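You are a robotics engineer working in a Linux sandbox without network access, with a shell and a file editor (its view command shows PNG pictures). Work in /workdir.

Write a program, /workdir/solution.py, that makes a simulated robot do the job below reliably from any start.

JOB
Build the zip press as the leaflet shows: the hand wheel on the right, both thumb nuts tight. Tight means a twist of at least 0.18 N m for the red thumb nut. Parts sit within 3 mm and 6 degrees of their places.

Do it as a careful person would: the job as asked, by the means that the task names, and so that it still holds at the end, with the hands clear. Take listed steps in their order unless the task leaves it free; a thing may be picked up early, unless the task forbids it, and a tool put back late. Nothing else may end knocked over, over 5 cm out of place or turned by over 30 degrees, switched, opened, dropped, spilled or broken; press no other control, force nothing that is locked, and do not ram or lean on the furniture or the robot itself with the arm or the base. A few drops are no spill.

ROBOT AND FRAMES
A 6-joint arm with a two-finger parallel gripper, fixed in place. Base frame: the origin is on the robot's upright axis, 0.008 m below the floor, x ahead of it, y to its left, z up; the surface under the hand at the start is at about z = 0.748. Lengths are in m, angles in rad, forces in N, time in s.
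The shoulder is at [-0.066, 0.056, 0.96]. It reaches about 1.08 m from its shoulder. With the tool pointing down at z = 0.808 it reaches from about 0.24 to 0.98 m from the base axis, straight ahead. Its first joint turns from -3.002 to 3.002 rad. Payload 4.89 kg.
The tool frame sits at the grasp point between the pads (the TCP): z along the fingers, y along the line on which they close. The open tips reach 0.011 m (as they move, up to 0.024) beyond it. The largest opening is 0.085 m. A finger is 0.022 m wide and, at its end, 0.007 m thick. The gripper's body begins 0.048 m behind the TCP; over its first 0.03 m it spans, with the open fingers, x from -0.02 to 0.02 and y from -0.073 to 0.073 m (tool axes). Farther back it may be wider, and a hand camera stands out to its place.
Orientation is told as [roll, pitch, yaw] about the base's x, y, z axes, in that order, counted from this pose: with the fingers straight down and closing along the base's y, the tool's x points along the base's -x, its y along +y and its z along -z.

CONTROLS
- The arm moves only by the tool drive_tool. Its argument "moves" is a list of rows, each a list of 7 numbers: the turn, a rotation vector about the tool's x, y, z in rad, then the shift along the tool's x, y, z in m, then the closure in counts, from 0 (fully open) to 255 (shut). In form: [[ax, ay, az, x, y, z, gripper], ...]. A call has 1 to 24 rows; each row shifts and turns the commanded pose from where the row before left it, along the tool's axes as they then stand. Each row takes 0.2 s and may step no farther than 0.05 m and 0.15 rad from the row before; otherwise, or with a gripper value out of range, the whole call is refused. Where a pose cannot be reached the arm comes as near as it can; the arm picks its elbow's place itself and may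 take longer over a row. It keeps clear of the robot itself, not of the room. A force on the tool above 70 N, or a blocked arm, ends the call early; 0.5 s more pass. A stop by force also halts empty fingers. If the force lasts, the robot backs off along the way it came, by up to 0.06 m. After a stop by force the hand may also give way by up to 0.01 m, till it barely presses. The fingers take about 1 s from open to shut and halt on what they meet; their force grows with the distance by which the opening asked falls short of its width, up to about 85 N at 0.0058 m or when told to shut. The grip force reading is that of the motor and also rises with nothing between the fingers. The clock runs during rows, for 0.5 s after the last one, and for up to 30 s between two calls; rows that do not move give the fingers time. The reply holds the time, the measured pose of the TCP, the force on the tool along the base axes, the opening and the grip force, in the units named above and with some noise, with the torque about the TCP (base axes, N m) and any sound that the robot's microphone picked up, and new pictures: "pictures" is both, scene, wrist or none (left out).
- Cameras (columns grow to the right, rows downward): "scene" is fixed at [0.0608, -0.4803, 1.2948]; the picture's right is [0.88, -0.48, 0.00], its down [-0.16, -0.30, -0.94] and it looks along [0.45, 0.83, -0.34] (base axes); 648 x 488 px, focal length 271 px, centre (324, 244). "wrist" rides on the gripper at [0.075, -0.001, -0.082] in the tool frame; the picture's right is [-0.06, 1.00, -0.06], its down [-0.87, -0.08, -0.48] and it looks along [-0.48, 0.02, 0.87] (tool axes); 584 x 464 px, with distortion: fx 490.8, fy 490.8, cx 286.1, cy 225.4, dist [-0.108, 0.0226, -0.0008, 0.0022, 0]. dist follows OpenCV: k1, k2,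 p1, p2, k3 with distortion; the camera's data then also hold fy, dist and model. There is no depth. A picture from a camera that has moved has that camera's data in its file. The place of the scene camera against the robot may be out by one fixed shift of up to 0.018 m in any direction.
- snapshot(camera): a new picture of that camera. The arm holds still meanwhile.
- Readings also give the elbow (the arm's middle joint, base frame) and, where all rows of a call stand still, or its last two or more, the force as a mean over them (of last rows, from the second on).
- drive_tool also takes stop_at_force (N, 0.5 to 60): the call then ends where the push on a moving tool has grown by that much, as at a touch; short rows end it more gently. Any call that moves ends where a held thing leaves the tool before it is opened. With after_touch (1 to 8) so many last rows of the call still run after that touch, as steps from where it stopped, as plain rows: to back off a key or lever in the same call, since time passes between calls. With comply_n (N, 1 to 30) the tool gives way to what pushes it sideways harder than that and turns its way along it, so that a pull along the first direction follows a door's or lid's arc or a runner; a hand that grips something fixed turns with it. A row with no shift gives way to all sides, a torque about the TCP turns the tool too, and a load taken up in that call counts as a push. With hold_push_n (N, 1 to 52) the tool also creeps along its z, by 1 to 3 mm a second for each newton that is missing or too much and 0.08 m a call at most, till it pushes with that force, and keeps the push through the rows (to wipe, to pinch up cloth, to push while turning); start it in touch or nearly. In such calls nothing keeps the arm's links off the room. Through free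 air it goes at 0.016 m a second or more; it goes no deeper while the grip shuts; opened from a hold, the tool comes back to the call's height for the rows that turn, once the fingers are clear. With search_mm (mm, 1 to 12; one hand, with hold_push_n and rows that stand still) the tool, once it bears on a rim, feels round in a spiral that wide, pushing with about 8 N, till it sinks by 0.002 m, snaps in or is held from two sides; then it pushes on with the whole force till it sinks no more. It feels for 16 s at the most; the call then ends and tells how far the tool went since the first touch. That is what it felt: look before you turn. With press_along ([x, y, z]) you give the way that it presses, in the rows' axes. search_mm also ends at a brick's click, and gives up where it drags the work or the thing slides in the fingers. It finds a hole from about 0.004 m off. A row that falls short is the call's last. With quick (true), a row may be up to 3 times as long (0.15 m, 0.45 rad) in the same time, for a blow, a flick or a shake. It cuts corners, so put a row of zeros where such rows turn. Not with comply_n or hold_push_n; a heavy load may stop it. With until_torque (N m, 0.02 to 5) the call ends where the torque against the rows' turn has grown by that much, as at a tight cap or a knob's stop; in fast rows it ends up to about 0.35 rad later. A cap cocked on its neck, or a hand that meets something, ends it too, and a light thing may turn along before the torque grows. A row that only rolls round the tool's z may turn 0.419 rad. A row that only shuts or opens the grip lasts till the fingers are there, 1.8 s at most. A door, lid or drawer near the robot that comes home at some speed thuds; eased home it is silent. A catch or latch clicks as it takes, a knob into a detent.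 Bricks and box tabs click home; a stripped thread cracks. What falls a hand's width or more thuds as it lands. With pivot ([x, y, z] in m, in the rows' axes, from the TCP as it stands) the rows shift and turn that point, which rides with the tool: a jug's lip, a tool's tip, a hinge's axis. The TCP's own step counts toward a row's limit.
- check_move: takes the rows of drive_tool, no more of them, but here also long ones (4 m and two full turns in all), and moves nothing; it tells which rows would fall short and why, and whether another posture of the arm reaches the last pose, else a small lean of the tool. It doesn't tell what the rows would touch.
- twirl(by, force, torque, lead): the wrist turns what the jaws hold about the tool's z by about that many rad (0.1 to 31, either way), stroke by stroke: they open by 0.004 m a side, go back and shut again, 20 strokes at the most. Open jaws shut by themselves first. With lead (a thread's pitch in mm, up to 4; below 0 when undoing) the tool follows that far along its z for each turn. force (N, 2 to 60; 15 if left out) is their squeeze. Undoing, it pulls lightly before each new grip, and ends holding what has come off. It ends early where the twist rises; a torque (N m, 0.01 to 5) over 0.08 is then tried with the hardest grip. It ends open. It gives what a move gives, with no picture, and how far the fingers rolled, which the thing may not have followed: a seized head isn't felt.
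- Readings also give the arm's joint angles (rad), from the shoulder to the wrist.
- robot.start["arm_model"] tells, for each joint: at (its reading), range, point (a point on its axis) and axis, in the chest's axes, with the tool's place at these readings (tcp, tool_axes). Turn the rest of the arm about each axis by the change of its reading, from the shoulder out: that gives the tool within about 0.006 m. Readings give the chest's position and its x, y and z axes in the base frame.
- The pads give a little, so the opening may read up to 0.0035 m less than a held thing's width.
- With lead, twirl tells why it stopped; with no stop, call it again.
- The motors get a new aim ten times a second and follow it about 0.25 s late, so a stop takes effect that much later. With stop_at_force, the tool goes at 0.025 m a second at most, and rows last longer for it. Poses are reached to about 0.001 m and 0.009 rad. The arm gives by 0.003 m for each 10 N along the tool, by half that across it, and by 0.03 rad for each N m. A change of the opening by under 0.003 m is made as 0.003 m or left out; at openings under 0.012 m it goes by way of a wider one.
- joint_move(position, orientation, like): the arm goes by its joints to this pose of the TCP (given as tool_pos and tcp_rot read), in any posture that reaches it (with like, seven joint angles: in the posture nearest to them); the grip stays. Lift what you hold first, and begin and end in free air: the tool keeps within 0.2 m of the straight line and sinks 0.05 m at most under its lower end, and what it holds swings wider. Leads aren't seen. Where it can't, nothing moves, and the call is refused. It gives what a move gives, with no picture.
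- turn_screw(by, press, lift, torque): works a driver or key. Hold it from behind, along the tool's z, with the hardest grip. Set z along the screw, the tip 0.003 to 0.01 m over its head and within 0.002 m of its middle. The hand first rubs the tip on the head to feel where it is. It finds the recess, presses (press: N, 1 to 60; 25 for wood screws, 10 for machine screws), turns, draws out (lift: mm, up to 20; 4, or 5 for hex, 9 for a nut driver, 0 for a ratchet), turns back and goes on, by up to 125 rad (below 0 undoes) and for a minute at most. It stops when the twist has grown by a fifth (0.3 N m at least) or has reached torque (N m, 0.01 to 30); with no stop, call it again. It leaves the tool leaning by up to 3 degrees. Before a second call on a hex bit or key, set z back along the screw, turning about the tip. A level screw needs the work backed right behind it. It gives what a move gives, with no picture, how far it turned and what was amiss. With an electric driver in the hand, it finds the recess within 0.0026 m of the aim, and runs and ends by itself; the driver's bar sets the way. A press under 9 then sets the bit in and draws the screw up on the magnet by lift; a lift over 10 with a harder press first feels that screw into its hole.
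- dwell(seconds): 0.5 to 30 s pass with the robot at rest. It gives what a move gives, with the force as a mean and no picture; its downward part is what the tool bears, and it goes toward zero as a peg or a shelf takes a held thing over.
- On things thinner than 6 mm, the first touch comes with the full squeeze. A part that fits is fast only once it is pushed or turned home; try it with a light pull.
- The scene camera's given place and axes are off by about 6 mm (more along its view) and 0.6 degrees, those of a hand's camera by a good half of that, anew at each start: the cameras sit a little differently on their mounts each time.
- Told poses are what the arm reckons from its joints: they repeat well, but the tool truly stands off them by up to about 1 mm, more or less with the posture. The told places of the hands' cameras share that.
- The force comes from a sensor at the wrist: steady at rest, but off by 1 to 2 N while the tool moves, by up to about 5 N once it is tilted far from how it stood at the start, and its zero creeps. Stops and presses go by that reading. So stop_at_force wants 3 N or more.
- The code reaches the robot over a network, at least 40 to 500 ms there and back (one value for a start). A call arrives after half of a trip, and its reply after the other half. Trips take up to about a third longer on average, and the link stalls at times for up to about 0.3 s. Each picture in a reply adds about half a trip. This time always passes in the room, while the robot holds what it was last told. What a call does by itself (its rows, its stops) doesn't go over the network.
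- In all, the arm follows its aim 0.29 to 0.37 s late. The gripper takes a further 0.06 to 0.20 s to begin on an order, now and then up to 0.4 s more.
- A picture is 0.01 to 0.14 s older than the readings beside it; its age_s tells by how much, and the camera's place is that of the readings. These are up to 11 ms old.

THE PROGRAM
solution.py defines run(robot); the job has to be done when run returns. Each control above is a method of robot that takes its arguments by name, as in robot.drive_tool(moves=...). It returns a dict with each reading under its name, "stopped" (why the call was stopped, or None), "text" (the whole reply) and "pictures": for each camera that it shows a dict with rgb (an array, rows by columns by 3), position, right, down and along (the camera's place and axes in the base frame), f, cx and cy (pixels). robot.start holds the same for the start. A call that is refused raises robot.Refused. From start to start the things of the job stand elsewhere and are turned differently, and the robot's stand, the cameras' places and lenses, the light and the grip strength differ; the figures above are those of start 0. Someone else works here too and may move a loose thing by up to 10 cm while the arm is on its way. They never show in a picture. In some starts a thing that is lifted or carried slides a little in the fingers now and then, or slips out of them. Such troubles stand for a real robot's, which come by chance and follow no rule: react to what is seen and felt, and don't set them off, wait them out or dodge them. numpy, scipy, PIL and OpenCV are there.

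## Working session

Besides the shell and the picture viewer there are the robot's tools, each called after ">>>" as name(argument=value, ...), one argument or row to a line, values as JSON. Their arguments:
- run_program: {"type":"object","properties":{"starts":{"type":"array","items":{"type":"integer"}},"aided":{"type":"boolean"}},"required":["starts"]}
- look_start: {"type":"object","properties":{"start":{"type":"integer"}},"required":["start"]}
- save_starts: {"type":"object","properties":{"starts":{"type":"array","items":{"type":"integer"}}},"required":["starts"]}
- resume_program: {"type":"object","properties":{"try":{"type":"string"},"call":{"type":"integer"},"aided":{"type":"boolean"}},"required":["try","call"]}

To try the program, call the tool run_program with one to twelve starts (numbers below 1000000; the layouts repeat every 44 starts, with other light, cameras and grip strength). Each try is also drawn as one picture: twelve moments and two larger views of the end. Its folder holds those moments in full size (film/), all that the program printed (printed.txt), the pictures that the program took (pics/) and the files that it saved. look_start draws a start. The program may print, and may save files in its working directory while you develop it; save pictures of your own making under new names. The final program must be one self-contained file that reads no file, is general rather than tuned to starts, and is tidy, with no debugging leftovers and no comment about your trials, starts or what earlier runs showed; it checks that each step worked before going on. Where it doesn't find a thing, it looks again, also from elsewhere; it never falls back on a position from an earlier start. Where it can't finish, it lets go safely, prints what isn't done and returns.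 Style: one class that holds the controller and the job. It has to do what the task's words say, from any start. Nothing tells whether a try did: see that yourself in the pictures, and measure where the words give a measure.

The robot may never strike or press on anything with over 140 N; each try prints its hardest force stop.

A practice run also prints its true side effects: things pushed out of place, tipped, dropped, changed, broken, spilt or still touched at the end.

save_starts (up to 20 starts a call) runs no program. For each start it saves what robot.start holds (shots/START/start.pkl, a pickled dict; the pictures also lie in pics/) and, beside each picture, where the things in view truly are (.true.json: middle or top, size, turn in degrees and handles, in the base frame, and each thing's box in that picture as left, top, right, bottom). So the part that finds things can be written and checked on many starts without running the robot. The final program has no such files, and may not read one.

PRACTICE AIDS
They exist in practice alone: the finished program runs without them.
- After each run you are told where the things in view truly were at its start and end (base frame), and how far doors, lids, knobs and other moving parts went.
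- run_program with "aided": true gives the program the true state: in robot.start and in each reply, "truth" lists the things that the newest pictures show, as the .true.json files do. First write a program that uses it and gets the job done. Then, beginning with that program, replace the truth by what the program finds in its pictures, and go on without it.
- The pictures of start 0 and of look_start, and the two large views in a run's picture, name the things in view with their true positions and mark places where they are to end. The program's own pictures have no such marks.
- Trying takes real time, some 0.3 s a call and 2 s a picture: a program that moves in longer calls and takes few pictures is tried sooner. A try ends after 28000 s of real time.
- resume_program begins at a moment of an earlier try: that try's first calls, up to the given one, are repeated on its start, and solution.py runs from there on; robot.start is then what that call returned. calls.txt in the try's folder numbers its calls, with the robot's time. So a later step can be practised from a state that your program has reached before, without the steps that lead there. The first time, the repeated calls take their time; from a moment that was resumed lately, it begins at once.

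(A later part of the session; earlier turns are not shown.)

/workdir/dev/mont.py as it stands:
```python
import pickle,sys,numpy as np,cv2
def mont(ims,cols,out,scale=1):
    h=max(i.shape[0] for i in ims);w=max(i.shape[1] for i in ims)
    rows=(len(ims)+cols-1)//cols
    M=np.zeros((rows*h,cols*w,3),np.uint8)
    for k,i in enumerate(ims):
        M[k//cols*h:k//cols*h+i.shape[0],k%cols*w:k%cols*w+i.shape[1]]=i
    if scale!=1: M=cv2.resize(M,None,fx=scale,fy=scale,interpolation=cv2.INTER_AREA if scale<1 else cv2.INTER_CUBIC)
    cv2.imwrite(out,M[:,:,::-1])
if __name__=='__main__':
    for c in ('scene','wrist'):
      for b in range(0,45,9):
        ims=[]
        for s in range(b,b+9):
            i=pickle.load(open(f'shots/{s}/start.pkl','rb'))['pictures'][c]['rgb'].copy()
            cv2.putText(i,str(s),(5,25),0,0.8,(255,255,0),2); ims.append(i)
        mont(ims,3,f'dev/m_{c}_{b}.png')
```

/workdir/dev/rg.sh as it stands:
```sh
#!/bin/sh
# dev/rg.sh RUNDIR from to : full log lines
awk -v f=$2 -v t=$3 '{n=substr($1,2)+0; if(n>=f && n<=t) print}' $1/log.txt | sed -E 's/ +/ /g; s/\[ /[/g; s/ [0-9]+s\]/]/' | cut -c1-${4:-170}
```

```bash
cd /workdir && dev/rg.sh runs/030_start93 205 268 200 | head -90
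```

```text
[205 p67] twirl0 [31, 15, 0.3, 1.0] [-58.2 17. 115.7] F[0.3 0.6 0.5] w36.0 g0 ['stops so far: 1, the hardest at 97 N', 'fingers rolled: 0.0', 'strokes: 2', 'stopped: the twist at the wrist rose to the
[206 p67] drive5 [] [-58.3 16.9 171.2] F[0.8 0.1 0.4] w35.5 g0 ['stops so far: 1, the hardest at 97 N']
[207 p67] drive4 [] [-55.1 20.8 213.8] F[0.3 0.6 -0.6] w85.2 g0 ['stops so far: 1, the hardest at 97 N']
[208 p68] match nut 0.77 v1 g1 [-57.8 16.6 88.9] yaw0 tip0 moved [-0.2 -0.1 0.5]
[208 p68] STEP right thumb nut
[209 p68] drive22 [] [-339.1 77.9 153. ] F[0.4 0.4 0.3] w85.2 g0 ['stops so far: 1, the hardest at 97 N']
[210 p69] match nut 0.79 v1 g10 [-334.2 86.3 0. ] yaw89 tip0
[210 p69] PICK nut [-334.2 86.3 0. ] yaw89 tip0 tilt0 w25/37 cost0.2 -> final [57.7 -16.7 88.4] yaw-0 tip0
[211 p69] drive5 [] [-334.1 86.5 82.7] F[0.2 0.3 0.5] w37.2 g0 ['stops so far: 1, the hardest at 97 N']
[212 p70] match nut 0.79 v1 g1 [-334.1 86. 0. ] yaw89 tip0 moved [0.1 -0.3 0. ]
[213 p70] drive11 [6] [-334.4 86.4 28.3] F[1. 0.3 0.3] w37.2 g0 ['stops so far: 1, the hardest at 97 N']
[214 p70] drive1 [] [-334.4 86.4 28.5] F[0.8 0.4 0.5] w24.8 g41 ['stops so far: 1, the hardest at 97 N']
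[215 p71] hold 0.70 w-0.2 at [0.1 0.3 29.2] d[0.1 0.3 1.2] [0.1 0. 0. ]
[216 p71] drive2 [20] [-334.4 86.4 35.7] F[0.8 0.7 0.2] w24.8 g41 ['stops so far: 1, the hardest at 97 N']
[217 p71] drive24 [] [-164.3 74.6 149.2] F[0.7 -0. 0.7] w19.9 g0 ['heard: thud', 'stops so far: 1, the hardest at 97 N', 'stopped in row 14: the held thing left the tool; the commanded pose is now the
[217 p71] TROUBLE the thumb nut isn't in the fingers
[218 p71] drive2 [20] [-163.9 74.9 154.4] F[1. 0.2 0.3] w19.9 g0 ['stops so far: 1, the hardest at 97 N']
[218 p71] STEP right thumb nut
[218 p71] SEEK nut
[219 p71] drive10 [] [-282.5 59.3 287.6] F[0.8 -0.1 0.3] w85.2 g0 ['stops so far: 1, the hardest at 97 N']
[221 p72] drive16 [] [-168.5 115.6 307.7] F[-0.6 -0.1 1. ] w85.2 g0 ['stops so far: 1, the hardest at 97 N']
[223 p73] drive17 [] [-48.7 49.5 286.7] F[0.7 0.8 0.6] w85.2 g0 ['stops so far: 1, the hardest at 97 N']
[224 p74] match nut 0.08 v3 g1 [-69.7 16.2 93.7] yaw-5 tip47 moved [1.7 1.7 0. ]
[225 p74] drive16 [] [-339.9 120.3 424.5] F[0.8 -0. 0.3] w85.2 g0 ['stops so far: 1, the hardest at 97 N']
[227 p75] drive6 [] [-354.5 -5.5 437.8] F[-0.3 0.1 1. ] w85.2 g0 ['stops so far: 1, the hardest at 97 N']
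[229 p76] drive8 [] [-350.1 -204.3 437.7] F[0.1 0.4 -0.1] w85.2 g0 ['stops so far: 1, the hardest at 97 N']
[231 p77] drive9 [] [-129.1 -204.6 438. ] F[-0.5 0. 1.1] w85.2 g0 ['stops so far: 1, the hardest at 97 N']
[233 p78] drive8 [] [-127.6 -4.2 437.6] F[0.3 -0.5 0.8] w85.2 g0 ['stops so far: 1, the hardest at 97 N']
[235 p79] drive6 [] [-131.2 119.4 424.6] F[0.1 -0. 0.5] w85.2 g0 ['stops so far: 1, the hardest at 97 N']
[237 p80] drive8 [] [79.3 126.9 424.5] F[-0. -0.1 1.1] w85.2 g0 ['stops so far: 1, the hardest at 97 N']
[239 p81] drive6 [] [100.7 -0.6 438. ] F[0. 0.6 0.2] w85.2 g0 ['stops so far: 1, the hardest at 97 N']
[241 p82] drive8 [] [96.2 -196.5 438.4] F[-0.3 0.3 1.1] w85.2 g0 ['stops so far: 1, the hardest at 97 N']
[243 p83] drive9 [] [329.1 -189.3 438.9] F[-0.7 0.6 0.8] w85.2 g0 ['stops so far: 1, the hardest at 97 N']
[245 p84] drive7 [] [285.6 -52.1 425.3] F[-0. -0.2 0.9] w85.2 g0 ['stops so far: 1, the hardest at 97 N']
[247 p85] drive6 [] [257.7 77.3 400.2] F[1.1 -0.6 0.3] w85.2 g0 ['stops so far: 1, the hardest at 97 N']
[248 p86] match nut 0.62 v12 g10 [-538. -286.1 12.4] yaw1 tip90
[248 p86] match nut 0.04 v12 g1 [-55.3 23.5 74.5] yaw-93 tip47 moved [0.3 -2.9 -0. ]
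[248 p86] match nut 0.00 v12 g1 [-69.9 13.1 74.5] yaw-6 tip47 moved [-2.4 0.7 -0. ]
[248 p86] match nut 0.34 v12 g2 [-61. 10. 100.9] yaw-90 tip90
[248 p86] EXAMINE nut [-538. -286.1 12.4] yaw1 tip90
[249 p86] drive24 [] [-524.9 -188.6 202.9] F[-0.1 0.2 0.6] w85.2 g0 ['stops so far: 1, the hardest at 97 N']
[250 p86] drive4 [] [-555.3 -290.5 174.5] F[0.6 0.9 0.6] w85.2 g0 ['stops so far: 1, the hardest at 97 N']
[252 p87] drive14 [] [-535.5 -293.7 174.6] F[0.6 -0.1 0.8] w85.2 g0 ['stops so far: 1, the hardest at 97 N']
[254 p88] drive16 [] [-507.3 -256. 169.8] F[-0.4 0.4 0.6] w85.2 g0 ['stops so far: 1, the hardest at 97 N']
[255 p89] match nut 0.66 v3 g10 [-542.8 -290.7 12.4] yaw-91 tip90
[255 p89] match nut 0.68 v3 g4 [-542.8 -290.8 12.5] yaw-129 tip91
[255 p89] EXAMINED nut [-542.8 -290.7 12.4] yaw-91 tip90
[256 p89] drive17 [] [-530.4 -311.7 152.5] F[1. 0.9 -0.1] w85.2 g0 ['stops so far: 1, the hardest at 97 N']
[257 p90] match nut 0.75 v1 g10 [-542.6 -291. 12.4] yaw-90 tip90
[257 p90] PICK nut [-542.6 -291. 12.4] yaw-90 tip90 tilt0 w25/37 cost14.4 -> PARK [-249. -125.9 5.3] yaw134 tip47
[258 p90] drive6 [] [-549.8 -283.5 88.8] F[0.2 0.3 0.3] w36.7 g0 ['stops so far: 1, the hardest at 97 N']
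[259 p91] match nut 0.70 v1 g1 [-542.4 -290.8 12.4] yaw-90 tip90 moved [0.2 0.2 -0. ]
[260 p91] drive12 [6] [-549.3 -283.4 33.3] F[0.3 0.2 0.6] w36.7 g0 ['stops so far: 1, the hardest at 97 N']
[261 p91] drive1 [] [-549.3 -283.4 33.5] F[0.2 -0.1 0.7] w24.0 g33 ['stops so far: 1, the hardest at 97 N']
[262 p92] hold 0.71 w-1.0 at [10.3 0.2 21.8] d[-0.2 0.2 0.6] [0. -0. 0.]
[263 p92] drive2 [20] [-549.3 -283.7 41.2] F[0. 0.3 0.3] w24.0 g32 ['stops so far: 1, the hardest at 97 N']
[264 p92] drive24 [] [-457.6 -206. 154.1] F[0.4 -0.8 -0.4] w19.6 g0 ['heard: thud', 'stops so far: 1, the hardest at 97 N', 'stopped in row 14: the held thing left the tool; the commanded pose is now 
[264 p92] TROUBLE the thumb nut isn't in the fingers
[265 p92] drive1 [20] [-457.8 -206. 155. ] F[0.3 -0.5 0.6] w19.6 g0 ['heard: thud, thud', 'stops so far: 1, the hardest at 97 N']
[265 p92] STEP right thumb nut
[265 p92] SEEK nut
[266 p92] drive7 [] [-503.5 -256.2 303.3] F[-0. -0. 0.2] w85.2 g0 ['stops so far: 1, the hardest at 97 N']
[268 p93] drive14 [] [-481.3 -181.2 307.3] F[-0.8 -0.4 0.3] w85.2 g0 ['stops so far: 1, the hardest at 97 N']
```

```bash
cd /workdir && dev/rg.sh runs/030_start100 248 346 200 | head -120
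```

```text
[250 p75] match nut 0.73 v1 g1 [57.8 -17. 89.8] yaw-0 tip0 moved [-0.4 -0.2 0.6]
[250 p75] STEP feed shelf
[252 p76] match shelf 0.31 v1 g16 [145.3 126.3 33.7] yaw-103 tip75
[252 p76] match shelf 0.49 v1 g16 [69.9 112.1 0. ] yaw61 tip0
[252 p76] match shelf 0.67 v1 g1 [68.3 109.1 -0. ] yaw61 tip0 moved [-0. -0.4 0. ]
[252 p76] EXAMINE shelf [68.3 109.1 -0. ] yaw61 tip0
[258 p79] match shelf 0.76 v3 g16 [68.4 109.4 -0. ] yaw61 tip0
[258 p79] EXAMINED shelf [68.4 109.4 -0. ] yaw61 tip0
[258 p79] PICK shelf [68.4 109.4 -0. ] yaw61 tip0 tilt0 w4/16 cost0.2 -> final [0. -42.6 11.6] yaw0 tip0
[260 p80] match shelf 0.64 v1 g1 [68.6 109.2 -0. ] yaw61 tip0 moved [0.2 -0.2 0. ]
[261 p80] drive12 [6] [96.9 141.1 61.1] F[-0.7 -0.2 -0.8] w15.2 g0 
[262 p80] drive1 [] [96.9 141.1 61.2] F[-0.8 0.1 -0.7] w4.0 g64 
[263 p81] hold 0.72 w0.4 at [-24.6 41.6 58.4] d[-14.9 -0.2 -3.1] [-0.3 -18.7 -0.2]
[264 p81] drive2 [20] [97. 141.2 69.2] F[-1.2 -0.1 -1. ] w4.0 g64 
[266 p82] hold 0.82 w0.4 at [-33.4 41.7 56. ] d[-8.8 0.1 -2.4] [0.1 -12.9 -0.1]
[266 p82] TROUBLE the feed shelf has shifted too far in the fingers
[267 p82] drive18 [20] [40.7 -66.7 198.2] F[-0.3 -0.3 -1.7] w4.0 g63 
[269 p82] drive24 [5] [66.9 -208.7 66.8] F[-1. -0.7 0. ] w4.0 g64 ['stopped in row 23']
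[270 p82] drive1 [] [66.9 -208.7 66.8] F[-1.1 -0.6 -0.3] w16.0 g0 
[271 p82] STEP feed shelf
[273 p83] match shelf 0.76 v1 g16 [51.1 -255.9 -0. ] yaw39 tip0
[273 p83] match shelf 0.11 v1 g1 [34.3 -235.2 1.7] yaw37 tip0 moved [-0.6 0.4 0. ]
[273 p83] EXAMINE shelf [51.1 -255.9 -0. ] yaw39 tip0
[279 p86] match shelf 0.67 v3 g16 [51. -255.7 -0. ] yaw39 tip0
[279 p86] EXAMINED shelf [51. -255.7 -0. ] yaw39 tip0
[279 p86] PICK shelf [51. -255.7 -0. ] yaw39 tip0 tilt0 w4/16 cost0.2 -> final [0. -42.6 11.6] yaw0 tip0
[281 p87] match shelf 0.69 v1 g1 [51.3 -255.8 -0. ] yaw39 tip0 moved [0.3 -0.1 0. ]
[282 p87] drive12 [6] [24.4 -289.9 61.5] F[-0.1 0. 0.1] w16.0 g0 
[283 p87] drive1 [] [24.4 -289.9 61.6] F[-0.2 -0.1 -0.5] w4.0 g64 
[284 p88] hold 0.73 w0.4 at [-8.9 -41.8 60.9] d[0.8 0.1 -0.7] [-0.6 0. -0.4]
[285 p88] drive2 [20] [24.3 -289.8 68.9] F[-0.1 -0.3 -1.3] w4.0 g64 
[286 p88] drive18 [] [-43.1 -71.1 154.4] F[-0.1 -0.2 -0.3] w0.0 g54 ['stopped in row 16: the held thing left the tool; the commanded pose is now the measured one']
[286 p88] TROUBLE the feed shelf isn't in the fingers
[287 p88] drive1 [20] [-43.2 -70.8 154.4] F[-0.5 -0.4 -0.8] w0.0 g55 
[287 p88] STEP feed shelf
[287 p88] SEEK shelf
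[293 p91] match shelf 0.14 v3 g1 [45.1 4.1 33.7] yaw-88 tip75 moved [-0.9 -0.8 0. ]
[293 p91] match shelf 0.05 v3 g1 [24.5 5.8 64.7] yaw-49 tip75 moved [-0.1 -1.1 0. ]
[293 p91] EXAMINE shelf [45. 29.2 52.4] yaw-0 tip180
[301 p94] match rest 0.65 v3 g1 [232.6 -15.7 -0. ] yaw-2 tip0 moved [0.4 -0.8 0. ]
[301 p94] EXAMINED shelf no
[301 p94] EXAMINE shelf [7.1 -39.6 108.2] yaw0 tip82
[308 p97] match shelf 0.36 v3 g4 [50.6 -37.3 12.9] yaw-0 tip93
[308 p97] EXAMINED shelf no
[332 p109] EXAMINE shelf [11.1 32.9 52.4] yaw-8 tip180
[338 p112] match shelf 0.16 v3 g1 [24.9 10.6 33.7] yaw-100 tip75 moved [1.3 -0.5 0. ]
[338 p112] EXAMINED shelf no
[338 p112] EXAMINE shelf [23.4 10.2 45.4] yaw-91 tip75
[345 p115] match rest 0.58 v3 g1 [233.1 -15.6 -0. ] yaw-2 tip0 moved [1. -0.7 0. ]
[345 p115] EXAMINED shelf no
```

```bash
cd /workdir && grep -n "hardest" runs/030_start93/log.txt | head -1 | cut -c1-400; n=$(grep -n "hardest" runs/030_start93/log.txt | head -1 | cut -d: -f1); sed -n "$((n-12)),$((n+8))p" runs/030_start93/log.txt | cut -c1-300; grep -h "survey scale" runs/030_start*/log.txt | cut -c1-200; ls runs/030_start100 runs/030_start100/film
```

```text
158:[198 p67 395s]    drive10 [6] [-58.7  16.9 122.9] F[-2.7  6.8 -1.2] w24.0 g37 ['stops so far: 1, the hardest at 97 N', 'stopped in row 4: the force on the tool passed its limit at 97 N (the readings are from after the stop); the commanded pose is now the measured one']
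[187 p64 376s]   match nut 0.78 v1 g10 [-250.6   80.1    0. ] yaw89 tip0
[187 p64 376s]   match rest 0.78 v1 g1 [-228.1    0.6   -0. ] yaw162 tip0 moved [-0.2  0.4 -0. ]
[187 p64 376s]   match nut 0.81 v1 g1 [-334.2   86.1   -0. ] yaw-1 tip0 moved [ 0.3 -0.3 -0. ]
[187 p64 376s] PICK nut [-250.6   80.1    0. ] yaw89 tip0 tilt0 w25/37 cost0.2 -> final [-57.7  16.7  88.4] yaw-0 tip0
[189 p65 379s]   match nut 0.81 v1 g1 [-250.5   80.2    0. ] yaw89 tip0 moved [0.1 0.1 0. ]
[190 p65 382s]    drive11 [6] [-250.5   80.2   27.6] F[-0.4  0.   0.7] w37.2 g0 
[191 p65 385s]    drive1 [] [-250.6   80.2   27.7] F[-0.2  0.3  0.7] w24.8 g42 
[192 p66 385s]   hold 0.72 w-0.2 at [-0.   0.3 28. ] d[-0.   0.3  0.1] [ 0.1 -0.  -0. ]
[193 p66 386s]    drive2 [20] [-250.7   80.3   36.1] F[-0.4  0.7 -0.6] w24.8 g41 
[195 p67 391s]   hold 0.70 w-0.2 at [ 0.   0.3 27.9] d[ 0.   0.  -0.1] [-0.  0. -0.]
[196 p67 393s]    drive1 [] [-58.2  16.2 140.4] F[-0.6  1.  -0.4] w24.8 g41 
[197 p67 394s]    drive3 [6] [-58.3  16.  125.9] F[0.1 0.8 0.2] w24.8 g42 
[198 p67 395s]    drive10 [6] [-58.7  16.9 122.9] F[-2.7  6.8 -1.2] w24.0 g37 ['stops so far: 1, the hardest at 97 N', 'stopped in row 4: the force on the tool passed its limit at 97 N (the readings are from after the stop); the commanded pose is now the measured one']
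[198 p67 395s]   lowered [-1.1  0.4  6.5]
[199 p67 458s]    twirl0 [31, 15, 0.3, 1.0] [-57.   17.  120.1] F[-0.3  0.4  0.3] w36.0 g0 ['stops so far: 1, the hardest at 97 N', 'fingers rolled: 17.104', 'strokes: 6']
[200 p67 459s]    drive1 [8] [-57.4  16.8 118.9] F[ 0.6  0.7 -0.2] w36.0 g0 ['stops so far: 1, the hardest at 97 N']
[201 p67 522s]    twirl0 [31, 15, 0.3, 1.0] [-57.6  16.9 118.2] F[0.8 0.3 0.2] w36.0 g0 ['stops so far: 1, the hardest at 97 N', 'fingers rolled: 15.708', 'strokes: 6']
[202 p67 523s]    drive1 [8] [-57.4  16.8 116.5] F[0.7 0.7 0.4] w36.0 g0 ['stops so far: 1, the hardest at 97 N']
[203 p67 559s]    twirl0 [31, 15, 0.3, 1.0] [-57.3  16.9 116. ] F[0.2 0.4 0.9] w36.0 g0 ['stops so far: 1, the hardest at 97 N', 'fingers rolled: 5.358', 'strokes: 4', 'stopped: the twist at the wrist rose to the torque asked for']
[204 p67 560s]    drive1 [8] [-57.3  17.  116.1] F[0.  0.2 0.2] w36.0 g0 ['stops so far: 1, the hardest at 97 N']
[205 p67 573s]    twirl0 [31, 15, 0.3, 1.0] [-58.2  17.  115.7] F[0.3 0.6 0.5] w36.0 g0 ['stops so far: 1, the hardest at 97 N', 'fingers rolled: 0.0', 'strokes: 2', 'stopped: the twist at the wrist rose to the torque asked for']
[37 p19 67s] survey scale 0.9691 frame [469.4 516.7 749. ] yaw -39.0 mount [-2.5 -0.6  6.6] missing []
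[37 p19 57s] survey scale 0.9877 frame [513.8 461.9 749.7] yaw -43.1 mount [ 1.4 -1.9  1.7] missing []
[37 p19 63s] survey scale 0.9257 frame [720.2 399.8 735.8] yaw -51.4 mount [-1.4 -0.1  2.2] missing []
[37 p19 63s] survey scale 0.9332 frame [478.6 517.  744.1] yaw -39.0 mount [-6.4  0.3  3.3] missing ['tumbler']
[37 p19 63s] survey scale 0.9606 frame [619.3 428.9 740.9] yaw -46.9 mount [-2.4  1.7  0.2] missing []
[38 p19 61s] survey scale 0.9612 frame [ 664.8 -157.5  745.5] yaw -89.1 mount [-1.2  0.  -4.3] missing ['tumbler']
[37 p19 61s] survey scale 0.9710 frame [646.7 361.8 734. ] yaw -51.6 mount [ 1.4 -3.6 -3.8] missing []
[37 p19 60s] survey scale 0.9968 frame [578.3 419.2 749. ] yaw -48.8 mount [-0.2 -1.1  0.5] missing []
[37 p19 60s] survey scale 0.9548 frame [462.3 488.1 733.2] yaw -40.0 mount [ 0.3 -1.4  3.9] missing []
[37 p19 70s] survey scale 0.9775 frame [663.2 388.  746.8] yaw -46.5 mount [-1.4  2.  -0.8] missing []
[38 p19 62s] survey scale 0.9787 frame [556.6 316.  745.2] yaw -48.5 mount [-1.1 -1.6  0.6] missing []
[38 p19 70s] survey scale 0.9541 frame [593.5 301.3 743.6] yaw -46.3 mount [-0.1  0.3  1.5] missing []
runs/030_start100:
calls.txt
film
film.png
log.pkl
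log.txt
pics
printed.txt
solution.py

runs/030_start100/film:
00_0s.png
01_51s.png
02_115s.png
03_195s.png
04_314s.png
05_443s.png
06_901s.png
07_1200s.png
08_1508s.png
09_1888s.png
10_2204s.png
11_2617s.png
```

View /workdir/runs/030_start100/film.png

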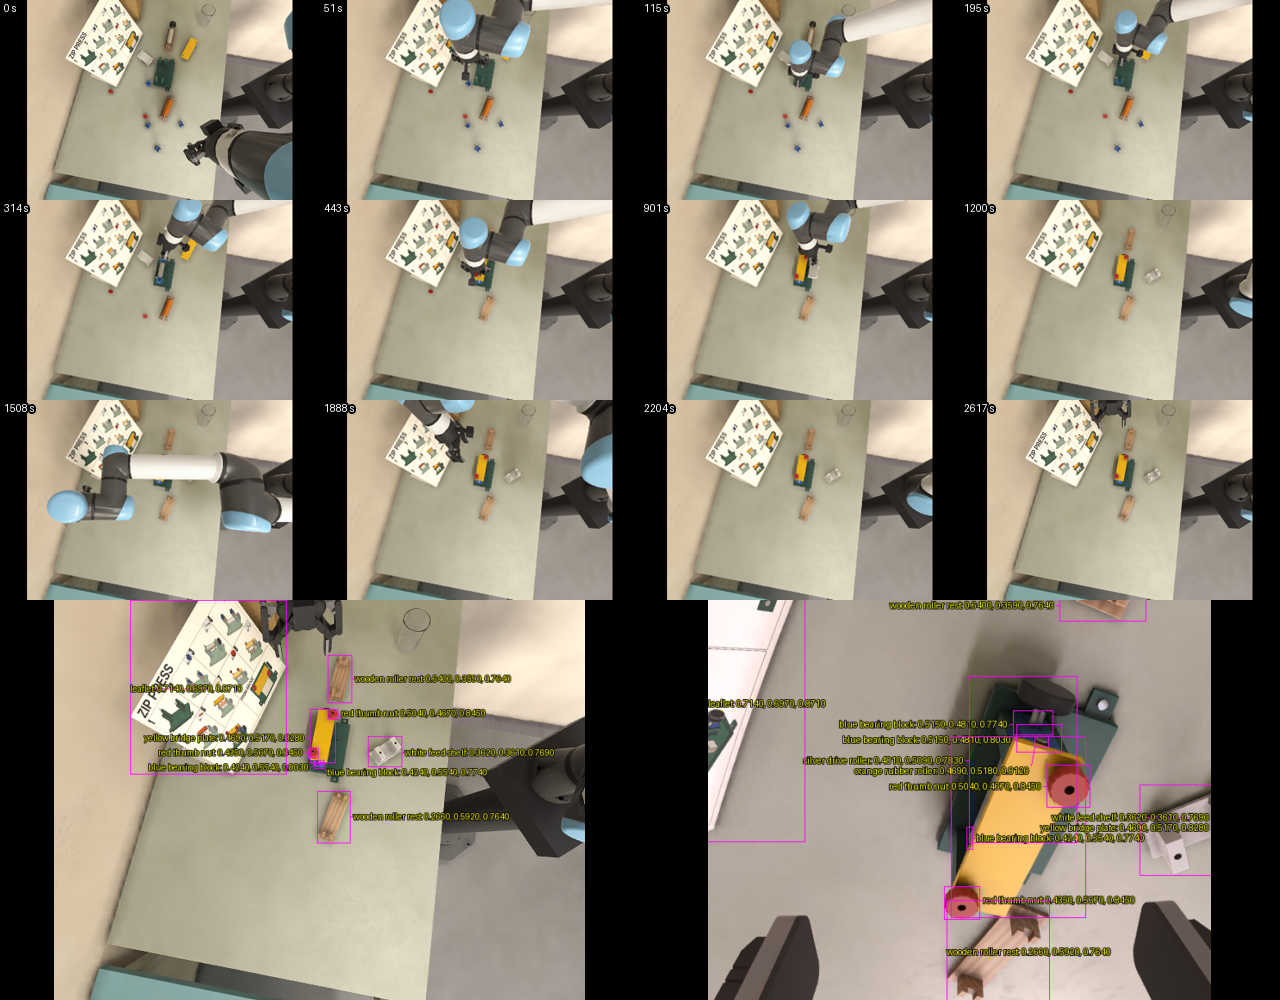

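```bash
cd /workdir && cat src/c_vision.py src/d_detect.py
```

```text
# ---------------------------------------------------------------- cameras

def told_camera(picture):
    left, _, right = np.linalg.svd(np.c_[picture['right'], picture['down'], picture['along']])
    return pose(picture['position'], left @ right)


def make_view(picture):
    """A picture made ready for measuring. In hsv, its commonest colour, the table's, is a grey of brightness 1."""
    image = cv2.GaussianBlur(np.asarray(picture['rgb'], np.float32), (0, 0), 0.7)
    inside = np.pad(np.ones(np.subtract(image.shape[:2], 10), np.uint8), 5)
    lens = np.array([[picture['f'], 0, picture['cx']], [0, picture.get('fy', picture['f']), picture['cy']], [0, 0, 1]])
    colours = image[:image.shape[0] * 2 // 3:4, ::4].reshape(-1, 3)
    pale = colours.min(1) / (colours.max(1) + 1)
    grey = np.median(colours[pale >= min(0.62, np.quantile(pale, 0.8))], axis=0) + 1
    return Record(image=image, hsv=cv2.cvtColor(image / grey, cv2.COLOR_RGB2HSV), lens=lens,
                  dist=np.array(picture.get('dist', np.zeros(5)), float), told=told_camera(picture),
                  camera=told_camera(picture), inside=inside, clear=inside,
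                  grain=max(0.5, float(np.median(norm(np.diff(image[::4], axis=1))))))


def project(view, points):
    """Pixels of points that are given in the camera's frame."""
    depth = np.maximum(points[..., 2], 1e-3)
    x, y = points[..., 0] / depth, points[..., 1] / depth
    k1, k2, p1, p2, k3 = view.dist
    r2 = np.minimum(x * x + y * y, 1.5)
    radial = 1 + r2 * (k1 + r2 * (k2 + r2 * k3))
    a, b = np.clip(x, -1.2, 1.2), np.clip(y, -1.2, 1.2)
    u = x * radial + 2 * p1 * a * b + p2 * (r2 + 2 * a * a)
    v = y * radial + 2 * p2 * a * b + p1 * (r2 + 2 * b * b)
    return np.stack([view.lens[0, 0] * u + view.lens[0, 2], view.lens[1, 1] * v + view.lens[1, 2]], -1)


def pixels(view, points):
    return project(view, apply(inv(view.camera), points))


def sample(image, spots, mode=cv2.INTER_LINEAR):
    spots = np.asarray(spots, np.float32)
    grid = spots.reshape(spots.shape[0], -1, 2)
    return cv2.remap(image, grid, None, mode).reshape(spots.shape[:-1] + image.shape[2:])


def shadowed(shape, points, eye):
    """Which points the shape hides from the eye (all in the shape's frame)."""
    ways = eye - points
    starts = points + unit(ways) * 0.3 * MM
    hidden = np.zeros(len(points), bool)
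    for planes in shape.planes:
        height = starts @ planes[:, :3].T + planes[:, 3] + 0.02 * MM
        slope = ways @ planes[:, :3].T
        slope[np.abs(slope) < 1e-12] = 1e-12
        cross = -height / slope
        hidden |= np.where(slope < 0, cross, 0).max(1).clip(0) < np.where(slope > 0, cross, 1).min(1).clip(max=1)
    return hidden


def in_sight(eye, points, others):
    """Which points none of the others, (shape, pose) pairs, hides from the eye."""
    free = np.ones(len(points), bool)
    for shape, place in others:
        free[free] = ~shadowed(shape, apply(inv(place), points[free]), apply(inv(place), eye))
    return free


def in_view(view, points, others=()):
    free = in_sight(view.camera[:3, 3], points, others)
    if free.any():
        free &= sample(view.clear, pixels(view, points), cv2.INTER_NEAREST) > 0
    return free


def outline(view, solids, place):
    """The pixels that solids cover."""
    mask = np.zeros(view.clear.shape, np.uint8)
    to_camera = inv(view.camera) @ place
    for solid in solids:
        spots = project(view, apply(to_camera, solid)).clip(-4000, 4000)
        cv2.fillConvexPoly(mask, cv2.convexHull(np.round(spots * 16).astype(np.int32)), 1, shift=4)
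    return mask


# ---------------------------------------------------------------- fitting a shape's edges to pictures

def edges_facing(shape, eye):
    """Indices of the edge points that an eye sees, and for all points whether they lie on the silhouette."""
    ways = eye - shape.points
    front1, front2 = (ways * shape.n1).sum(1) > 0, (ways * shape.n2).sum(1) > 0
    index = np.flatnonzero((front1 != front2) | (front1 & shape.sharp))
    return index[~shadowed(shape, shape.points[index], eye)], front1 != front2


def visible_edges(view, shape, place, others=()):
    index, rim = edges_facing(shape, apply(inv(place), view.camera[:3, 3]))
    index = index[in_view(view, apply(place, shape.points[index]), others)]
    return index, rim[index]


def edge_offsets(view, spots, normals, reach):
    """For each spot, the offset along its normal of the likeliest edge in the picture, and that edge's contrast."""
    ticks = np.arange(-reach - 1.5, reach + 1.6, 0.5)
    line = spots[:, None] + ticks[None, :, None] * normals[:, None]
    aside = (normals[:, ::-1] * [1, -1])[:, None]
    colour = sum(sample(view.image, line + k * aside) for k in (-1.2, 0, 1.2)) / 3
    slope = norm(colour[:, 2:] - colour[:, :-2])
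    before, here, after = slope[:, :-2], slope[:, 1:-1], slope[:, 2:]
    ticks = ticks[2:-2]
    merit = np.sqrt(here) * ((here >= before) & (here > after)) * np.exp(-(ticks / reach) ** 2)
    best = (np.arange(len(spots)), merit.argmax(1))
    bend = np.minimum(before[best] - 2 * here[best] + after[best], -1e-9)
    offset = ticks[best[1]] + np.clip(0.25 * (before[best] - after[best]) / bend, -0.25, 0.25)
    return offset, here[best] * (merit[best] > 0) / view.grain


def edge_terms(view, shape, place, seen, reach):
    """Residuals (px), weights and their derivatives by the shape's pose and scale and by the camera's pose."""
    index, rim = seen
    to_camera = inv(view.camera) @ place
    own = shape.points[index]
    points = apply(to_camera, own)
    spots = project(view, points)
    slopes = np.stack([project(view, points + 1e-6 * axis) - spots for axis in (X, Y, Z)], -1) * 1e6
    tangents = np.einsum('nij,nj->ni', slopes, shape.along[index] @ to_camera[:3, :3].T)
    normals = unit(tangents[:, ::-1] * [1, -1])
    offset, contrast = edge_offsets(view, spots, normals, reach)
    pull = np.einsum('ni,nij->nj', normals, slopes)
    own_pull = pull @ to_camera[:3, :3]
    length = np.minimum(norm(tangents) / norm(pull), 1) * np.where(rim, 1, 0.5)
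    found = np.clip((contrast - 2) / 4, 0, 1)
    return Record(offset=offset, length=length, found=found,
                  weight=length * found / (1 + (offset / (0.35 * reach)) ** 2) ** 2,
                  by_pose=np.c_[own_pull, np.cross(own, own_pull), (own_pull * own).sum(1)],
                  by_camera=-np.c_[pull, np.cross(points, pull)])


def agreement(terms):
    """The share of a shape's visible edges that the pictures show where they should be."""
    total = sum(t.length.sum() for t in terms)
    return sum((t.length * t.found * np.exp(-t.offset ** 2)).sum() for t in terms) / max(total, 10)


def evidence(terms):
    """Like agreement, but it favours the pose that accounts for more of what the pictures show."""
    return (agreement(terms) - 0.4) * sum(t.length.sum() for t in terms)


def measure(views, shape, place, reach, others=()):
    seen = [(view, visible_edges(view, shape, place, others)) for view in views]
    return [edge_terms(view, shape, place, edges, reach) for view, edges in seen if len(edges[0]) > 3]


def fit(views, shape, place, spread, reaches, others=(), axes=np.eye(3)):
    """Moves a shape till its edges lie on those in the views; gives its pose and how well they agree.

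    spread tells how far it may be off along and about the given axes; reaches, how far to look (px) in each round.
    """
    total, stiffness = np.zeros(6), np.diag(1 / np.maximum(spread, 1e-7) ** 2)
    for reach in reaches:
        seen = [(view, visible_edges(view, shape, place, others)) for view in views]
        for _ in range(2):
            basis = np.kron(np.eye(2), place[:3, :3].T @ axes)
            normal, side = stiffness.copy(), -stiffness @ total
            for view, edges in seen:
                if len(edges[0]) > 3:
                    terms = edge_terms(view, shape, place, edges, reach)
                    slopes = terms.by_pose[:, :6] @ basis
                    normal += slopes.T @ (slopes * terms.weight[:, None])
                    side += slopes.T @ (terms.weight * terms.offset)
            step = np.linalg.solve(normal, side)
            total, place = total + step, place @ nudge(basis @ step)
    return place, agreement(measure(views, shape, place, 2, others))


# ---------------------------------------------------------------- finding things: outline and colour, seen from above

def coloured(view, colour):
    """The pixels within ranges of hue (degrees), saturation and brightness."""
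    (h0, h1), (s0, s1), (v0, v1) = colour
    h, s, v = view.hsv.transpose(2, 0, 1)
    return (((h - h0) % 360 <= h1 - h0) & (s >= s0) & (s <= s1) & (v >= v0) & (v <= v1)).astype(np.uint8)


def level_grid(place, xs, ys, cell):
    """Points, a cell apart, on a level rectangle in the axes of a pose."""
    x, y = np.meshgrid(np.arange(*xs, cell), np.arange(*ys, cell))
    return Record(points=apply(place, np.dstack([x, y, 0 * x])), axes=place[:3, :3], cell=cell)


def from_above(views, points, colour):
    """What the views show, on average, at a grid's points: the edges' direction (two layers) and a colour."""
    total, count = np.zeros((3, *points.shape[:2]), np.float32), np.zeros(points.shape[:2], np.float32)
    for view in views:
        spots = pixels(view, points)
        valid = cv2.erode(sample(view.clear, spots, cv2.INTER_NEAREST), np.ones((3, 3), np.uint8))
        image = np.log(sample(view.image, spots) + 20)
        gx, gy = cv2.Sobel(image, -1, 1, 0), cv2.Sobel(image, -1, 0, 1)
        strength = (gx * gx + gy * gy).sum(-1) + 0.1
        total += valid * np.array([(gx * gx - gy * gy).sum(-1) / strength, 2 * (gx * gy).sum(-1) / strength,
                                   sample(coloured(view, colour), spots, cv2.INTER_NEAREST)])
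        count += valid
    return total / np.maximum(count, 1)


def top_outline(shape, stance):
    """The height at which a shape shows the most level edges from above, and the indices of their points."""
    index = edges_facing(shape, apply(inv(stance), 100 * Z))[0]
    index = index[np.abs(shape.along[index] @ stance[2, :3]) < 0.5]
    heights = apply(stance, shape.points[index])[:, 2]
    together = np.abs(heights - heights[:, None]) < 6 * MM
    chosen = together[np.argmax(together.sum(1) - heights)]
    return heights[chosen].mean(), index[chosen]


def stencil(shape, tinted, index, place, cell):
    """The layers that from_above would give for a shape alone, each scaled to a sum of one."""
    half = int(norm(apply(place, np.vstack([shape.points[index], *tinted]))[:, :2]).max() / cell) + 3
    layers = np.zeros((3, 2 * half + 1, 2 * half + 1), np.float32)
    columns, rows = np.round(apply(place, shape.points[index])[:, :2] / cell + half).astype(int).T
    across = 2 * heading(place[:3, :3] @ shape.along[index].T) + np.pi
    np.add.at(layers[0], (rows, columns), np.cos(across) / len(index))
    np.add.at(layers[1], (rows, columns), np.sin(across) / len(index))
    for solid in tinted:
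        corners = np.round(apply(place, solid)[:, :2] / cell + half).astype(np.int32)
        cv2.fillConvexPoly(layers[2], cv2.convexHull(corners), 1)
    layers[2] /= layers[2].sum()
    return layers


def headings(kind, shape, stance):
    """The turns about the upright that are worth telling apart."""
    step = min(6 * MM / norm(shape.points - shape.points.mean(0)).max(), 15 * DEG)
    span = kind.span / (kind.turns if abs(stance[2, 2]) > 0.99 else 1)
    count = max(1, round(span / step))
    return (np.arange(count) - count // 2) * span / count


def candidates(views, kind, shape, stances, grid):
    """Yields, from the likeliest spot of a grid on, the poses in which a shape might lie at that spot."""
    maps, poses, groups = [], [], []
    for stance in stances:
        height, index = top_outline(shape, stance)
        layers = [cv2.GaussianBlur(layer, (0, 0), 1.5 * MM / grid.cell)
                  for layer in from_above(views, grid.points + Z * height, kind.colour)]
        middle, first = apply(stance, shape.points[index]).mean(0) * [1, 1, 0], len(poses)
        for angle in headings(kind, shape, stance):
            poses.append(turned(Z * angle) @ pose(-middle) @ stance)
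            patterns = stencil(shape, shape.solids[kind.tinted], index, poses[-1], grid.cell)
            a, b, colour = (cv2.filter2D(layer, -1, pattern, borderType=cv2.BORDER_CONSTANT)
                            for layer, pattern in zip(layers, patterns))
            maps.append(((a + b + 0.1) * colour).ravel())
        groups += np.array_split(np.arange(first, len(poses)), min(4, len(poses) - first))
    maps, points = np.array(maps), grid.points.reshape(-1, 3)
    best = maps.max(0)
    while best.max() > 0.18:
        away = norm(points - points[best.argmax()])
        near = np.flatnonzero(away < 8 * MM)
        merit = maps[:, near].max(1)
        chosen = sorted((group[merit[group].argmax()] for group in groups), key=lambda k: -merit[k])
        yield [pose(points[near[maps[k, near].argmax()]], grid.axes) @ poses[k] for k in chosen]
        best[away < 20 * MM] = 0


def inner_points(solids, place):
    """A few points well inside each solid."""
    return apply(place, np.vstack([0.7 * solid[::len(solid) // 16 * 2 + 1] + 0.3 * solid.mean(0)
                                   for solid in solids]))


def best_views(views, points, others, count):
    """The views that show points best."""
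    merits = np.array([in_view(view, points, others).mean() ** 2 / norm(view.camera[:3, 3] - points[0])
                       for view in views])
    return [views[k] for k in np.argsort(-merits)[:count] if merits[k] > 0]


def colour_share(views, colour, points, others):
    """Of the points that the views show, the share that has a colour; one if they show none."""
    hits = [sample(coloured(view, colour), pixels(view, points), cv2.INTER_NEAREST)[in_view(view, points, others)]
            for view in views]
    return (sum(map(np.sum, hits)) + 0.1) / (sum(map(len, hits)) + 0.1)


def coloured_areas(views, grid, colour, narrowest):
    """The grid points of each connected area of a colour, without what is narrower than so many metres."""
    mask = (from_above(views, grid.points, colour)[2] > 0.7).astype(np.uint8)
    size = round(narrowest / grid.cell / 2) * 2 + 1
    count, labels = cv2.connectedComponents(cv2.morphologyEx(mask, cv2.MORPH_OPEN, np.ones((size, size), np.uint8)))
    return [grid.points[labels == k] for k in range(1, count)]
```

```bash
cd /workdir && cat dev/lib.py; cat dev/pp.py; cat src/a_geom.py | head -80
```

```text
import os
os.environ['OPENBLAS_NUM_THREADS']='1'
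import pickle,glob,sys,os
sys.path.insert(0,'/workdir/dev')
from mont import mont
_src=''.join(open(f).read() for f in sorted(glob.glob('/workdir/src/*.py'))); open('/tmp/all.py','w').write(_src); exec(compile(_src,'/tmp/all.py','exec')); cv2.setNumThreads(1)
np.set_printoptions(precision=3,suppress=True,linewidth=200)
def mkview(p):
    u,_,v=np.linalg.svd(np.array([p['right'],p['down'],p['along']]).T)
    cam=pose(p['position'],u@v)
    im=cv2.GaussianBlur(p['rgb'].astype(np.float32),(0,0),0.7)
    clear=np.zeros(im.shape[:2],np.uint8); clear[5:-5,5:-5]=1
    if 'dist' in p: clear[298:,:178]=0; clear[305:,495:]=0
    g=np.median(norm(im[:,1:]-im[:,:-1]))
    return Record(rgb=p['rgb'],image=im,told=cam,camera=cam.copy(),dist=np.array(p.get('dist',np.zeros(5)),float),clear=clear,fingers=(),grain=max(g,0.5),
       lens=np.array([[p['f'],0,p['cx']],[0,p.get('fy',p['f']),p['cy']],[0,0,1.]]))
def draw(view,shape,place,z=2,crop=True,others=(),im=None):
    if im is None:
        im=cv2.resize(view.rgb,None,fx=z,fy=z,interpolation=cv2.INTER_CUBIC); im=(255*(im/255.)**0.7).astype(np.uint8)
    seen=visible_edges(view,shape,place,others)
    if len(seen[0])==0: return im
    t=edge_terms(view,shape,place,seen,2); t.spots=pixels(view,apply(place,shape.points[seen[0]]))
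    for s,o,f in zip(t.spots,t.offset,t.found):
        c=(255,255,0) if f>0.5 and abs(o)<0.6 else (255,0,0) if f>.5 else (255,0,255)
        cv2.circle(im,tuple(np.round(((s+.5)*z-.5)*16).astype(int)),14,c,-1,cv2.LINE_AA,4)
    if crop:
        a=np.maximum((t.spots.min(0)-12)*z,0).astype(int); b=((t.spots.max(0)+12)*z).astype(int)
        im=im[a[1]:b[1],a[0]:b[0]]
    return im
_mk=mkview
def mkview(p):
    v=_mk(p); v.hsv=cv2.cvtColor((v.image/np.median(v.image[v.clear>0],0)).astype(np.float32),cv2.COLOR_RGB2HSV); return v
import json
from lay import things
LEAF={0:(0.664,0.733,0.877,-37),5:(0.995,-0.144,0.875,-92),34:(0.709,0.832,0.859,-42),8:(0.732,0.7,0.875,-40),1:(0.804,0.662,0.858,-56),2:(0.793,0.581,0.868,-45),9:(0.92,0.563,0.871,-34),12:(0.714,0.697,0.871,-51),14:(0.989,0.59,0.876,-51),15:(0.716,0.745,0.869,-35),17:(0.953,-0.232,0.88,-89),19:(0.851,0.697,0.882,-44),20:(0.944,0.483,0.877,-47),27:(0.766,0.786,0.871,-37),36:(0.885,0.739,0.873,-52)}
SURV={int(d.split('start')[1]):d for d in sorted(glob.glob('/workdir/runs/01[12]_start*'))}
def pictures(d):
    out=[]
    for f in sorted(glob.glob(d+'/pics/*_wrist.png'),key=lambda f:int(os.path.basename(f).split('_')[0]))[1:]:
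        p=json.load(open(f[:-3]+'json')); p['rgb']=cv2.imread(f)[:,:,::-1].copy(); out.append(p)
    return out
def start_of(s): return pickle.load(open(f'/workdir/shots/{s}/start.pkl','rb'))
def offline(s):
    b=ZipPressBuilder(Record(start=start_of(s))); V=[]
    for p in pictures(SURV[s]):
        b.robot.snapshot=lambda camera:{'pictures':{'wrist':p}}
        v=b.look(); v.rgb=p['rgb']; V.append(v)
    return b,V
def replay(d):
    """builder with the state at the first STEP of a run + function giving view pN with the things as they were then"""
    L=pickle.load(open(d+'/log.pkl','rb')); b=ZipPressBuilder(Record(start=start_of(int(d.split('start')[1])%44)))
    vars(b).update(pickle.loads(L['states'][min(L['states'])][1])); b.robot=Record()
    b.shapes={n:scaled(make_shape(k.solids,k.step),b.scale if n in ('frame','rest',*PARTS) else 1) for n,k in KINDS.items()}
    for t in b.things: t.shape=t.shape if t.name in('carton','leaflet') else b.shapes[t.name]
    for t in b.things: t.kind=KINDS.get(t.name)
    fs=sorted(glob.glob(d+'/pics/*.png'),key=lambda f:int(os.path.basename(f).split('_')[0])); fs=[f for f in fs if not os.path.basename(f).startswith('000')]
    def view(n):
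        k=[k for k in L['kept'] if k['pic']==n][0]; f=fs[n-1]
        p=json.load(open(f[:-3]+'json')); p['rgb']=cv2.imread(f)[:,:,::-1].copy()
        b.robot.snapshot=lambda camera:{'pictures':{'wrist':p}}; b.width=k['width']
        for t,(nm,pl,lo) in zip(b.things,k['things']): t.place=pl; t.loose=lo
        v=b.look(); v.rgb=p['rgb']; v.kept=k; return v
    return b,view
def rel(b,P):
    Q=inv(b.frame)@P
    return f'{(Q[:3,3]*1e3).round(1)} yaw{heading(Q[:3,0])/DEG:.0f} tip{angle_between(Q[:3,2], Z)/DEG:.0f}'
def state_at(d,call):
    """builder in the state of the first STEP at or after a call"""
    b,view=replay(d); L=pickle.load(open(d+'/log.pkl','rb')); k=min(k for k in L['states'] if k>=call); S=pickle.loads(L['states'][k][1])
    sh=b.shapes; vars(b).update(S); b.shapes=sh
    for t in b.things: t.shape=t.shape if t.name in('carton','leaflet') else b.shapes[t.name]; t.kind=KINDS.get(t.name)
    return b,view
# pp.py RUN cols scale crop(x0,y0,x1,y1|-) p1 p2 ...   (pN as in log.txt)
import sys,glob,cv2,os,numpy as np
sys.path.insert(0,'dev')
from mont import mont
d=sys.argv[1]; cols=int(sys.argv[2]); sc=float(sys.argv[3]); crop=sys.argv[4]
fs=sorted(glob.glob(d+'/pics/*.png'),key=lambda f:int(os.path.basename(f).split('_')[0])); fs=[f for f in fs if not os.path.basename(f).startswith('000')]
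ims=[]
for i in map(int,sys.argv[5:]):
    if i>len(fs): continue
    im=cv2.imread(fs[i-1])[:,:,::-1].copy()
    if crop!='-':
        x0,y0,x1,y1=map(int,crop.split(',')); im=im[y0:y1,x0:x1]
    im=cv2.resize(im,None,fx=sc,fy=sc,interpolation=cv2.INTER_AREA if sc<1 else cv2.INTER_CUBIC); im=(255*(im/255.)**0.75).astype(np.uint8)
    cv2.putText(im,f'p{i}',(5,20),0,0.6,(255,255,0),2); ims.append(im)
mont(ims,cols,'dev/m.png')
"""Builds the zip press: two blocks, the drive roller, two blocks, the rubber roller, the bridge, two nuts, the shelf.

The wrist camera is calibrated on the press frame, and every thing is found by fitting its edges to pictures. Each
grasp and path is checked against what was found. A part that can't go straight to its place, because it lies out of
easy reach, on its side or in the way, is first put down on a free spot.
"""
from contextlib import contextmanager
from functools import lru_cache
from itertools import islice, product
from types import SimpleNamespace as Record

import cv2
import numpy as np
from scipy.spatial import ConvexHull
from scipy.spatial.transform import Rotation

MM = 0.001
DEG = np.pi / 180
X, Y, Z = np.eye(3)
SIDES = (-1, 1)
DOWN = np.diag([-1.0, 1.0, -1.0])

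FULL_OPENING = 0.085
SQUEEZE = 0.005                                # how far under a part's width the jaws are asked to go
LEAST_BITE = 22 * MM ** 2                      # the area on which each pad has to bear
STEEPEST_TILT = 58 * DEG                       # of the hand, from straight down
LINK_RADIUS = 0.07                             # of the forearm and the wrist
APPROACH = 0.055                               # the last, straight stretch to a part
LIFT = 0.008                                   # a load's height over the table where nothing is in its way
SAFE_HEIGHT = 0.12                             # clears every loose thing on the table
FREE_PACE, CARRYING_PACE = 0.045, 0.025        # metres a row
TABLE_GUESS = 0.745                            # serves only till the table's height is measured
WORK_X, WORK_Y = (-0.62, 0.62), (-0.38, 0.44)  # the work area, in the press frame's axes
LIKELY, CERTAIN = 0.46, 0.66                   # how well a thing's edges have to agree with the pictures
ANY_WAY = (0.01, 0.01, 0.01, 0.3, 0.3, 0.3)    # lets a fit shift and turn a shape freely
PITCH, THREAD = 1 * MM, 6.5 * MM               # of the studs, and their length above the bridge
TIGHTENING_TORQUE = 0.3                        # N m at the wrist, well over the 0.18 that count as tight


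# ---------------------------------------------------------------- poses (4 x 4 matrices)

def rot(vector):
    return cv2.Rodrigues(np.asarray(vector, float))[0]


def rotvec(matrix):
    return Rotation.from_matrix(matrix).as_rotvec()


def pose(place=(0, 0, 0), axes=np.eye(3)):
    out = np.eye(4)
    out[:3, :3], out[:3, 3] = axes, place
    return out


def turned(vector):
    return pose(axes=rot(vector))


def nudge(step):
    """The pose for a shift and a rotation vector."""
    return pose(step[:3], rot(step[3:6]))


def inv(frame):
    return pose(-frame[:3, :3].T @ frame[:3, 3], frame[:3, :3].T)


def apply(frame, points):
    return np.asarray(points, float) @ frame[:3, :3].T + frame[:3, 3]


def norm(vectors):
    return np.linalg.norm(vectors, axis=-1)


def unit(vectors):
    return vectors / np.maximum(norm(vectors), 1e-12)[..., None]
```

```bash
cd /workdir && python3 dev/pp.py runs/030_start100 4 0.55 - 89 90 91 98 99 100 101 102 103 104 105 106
```

```text
(no output)
```

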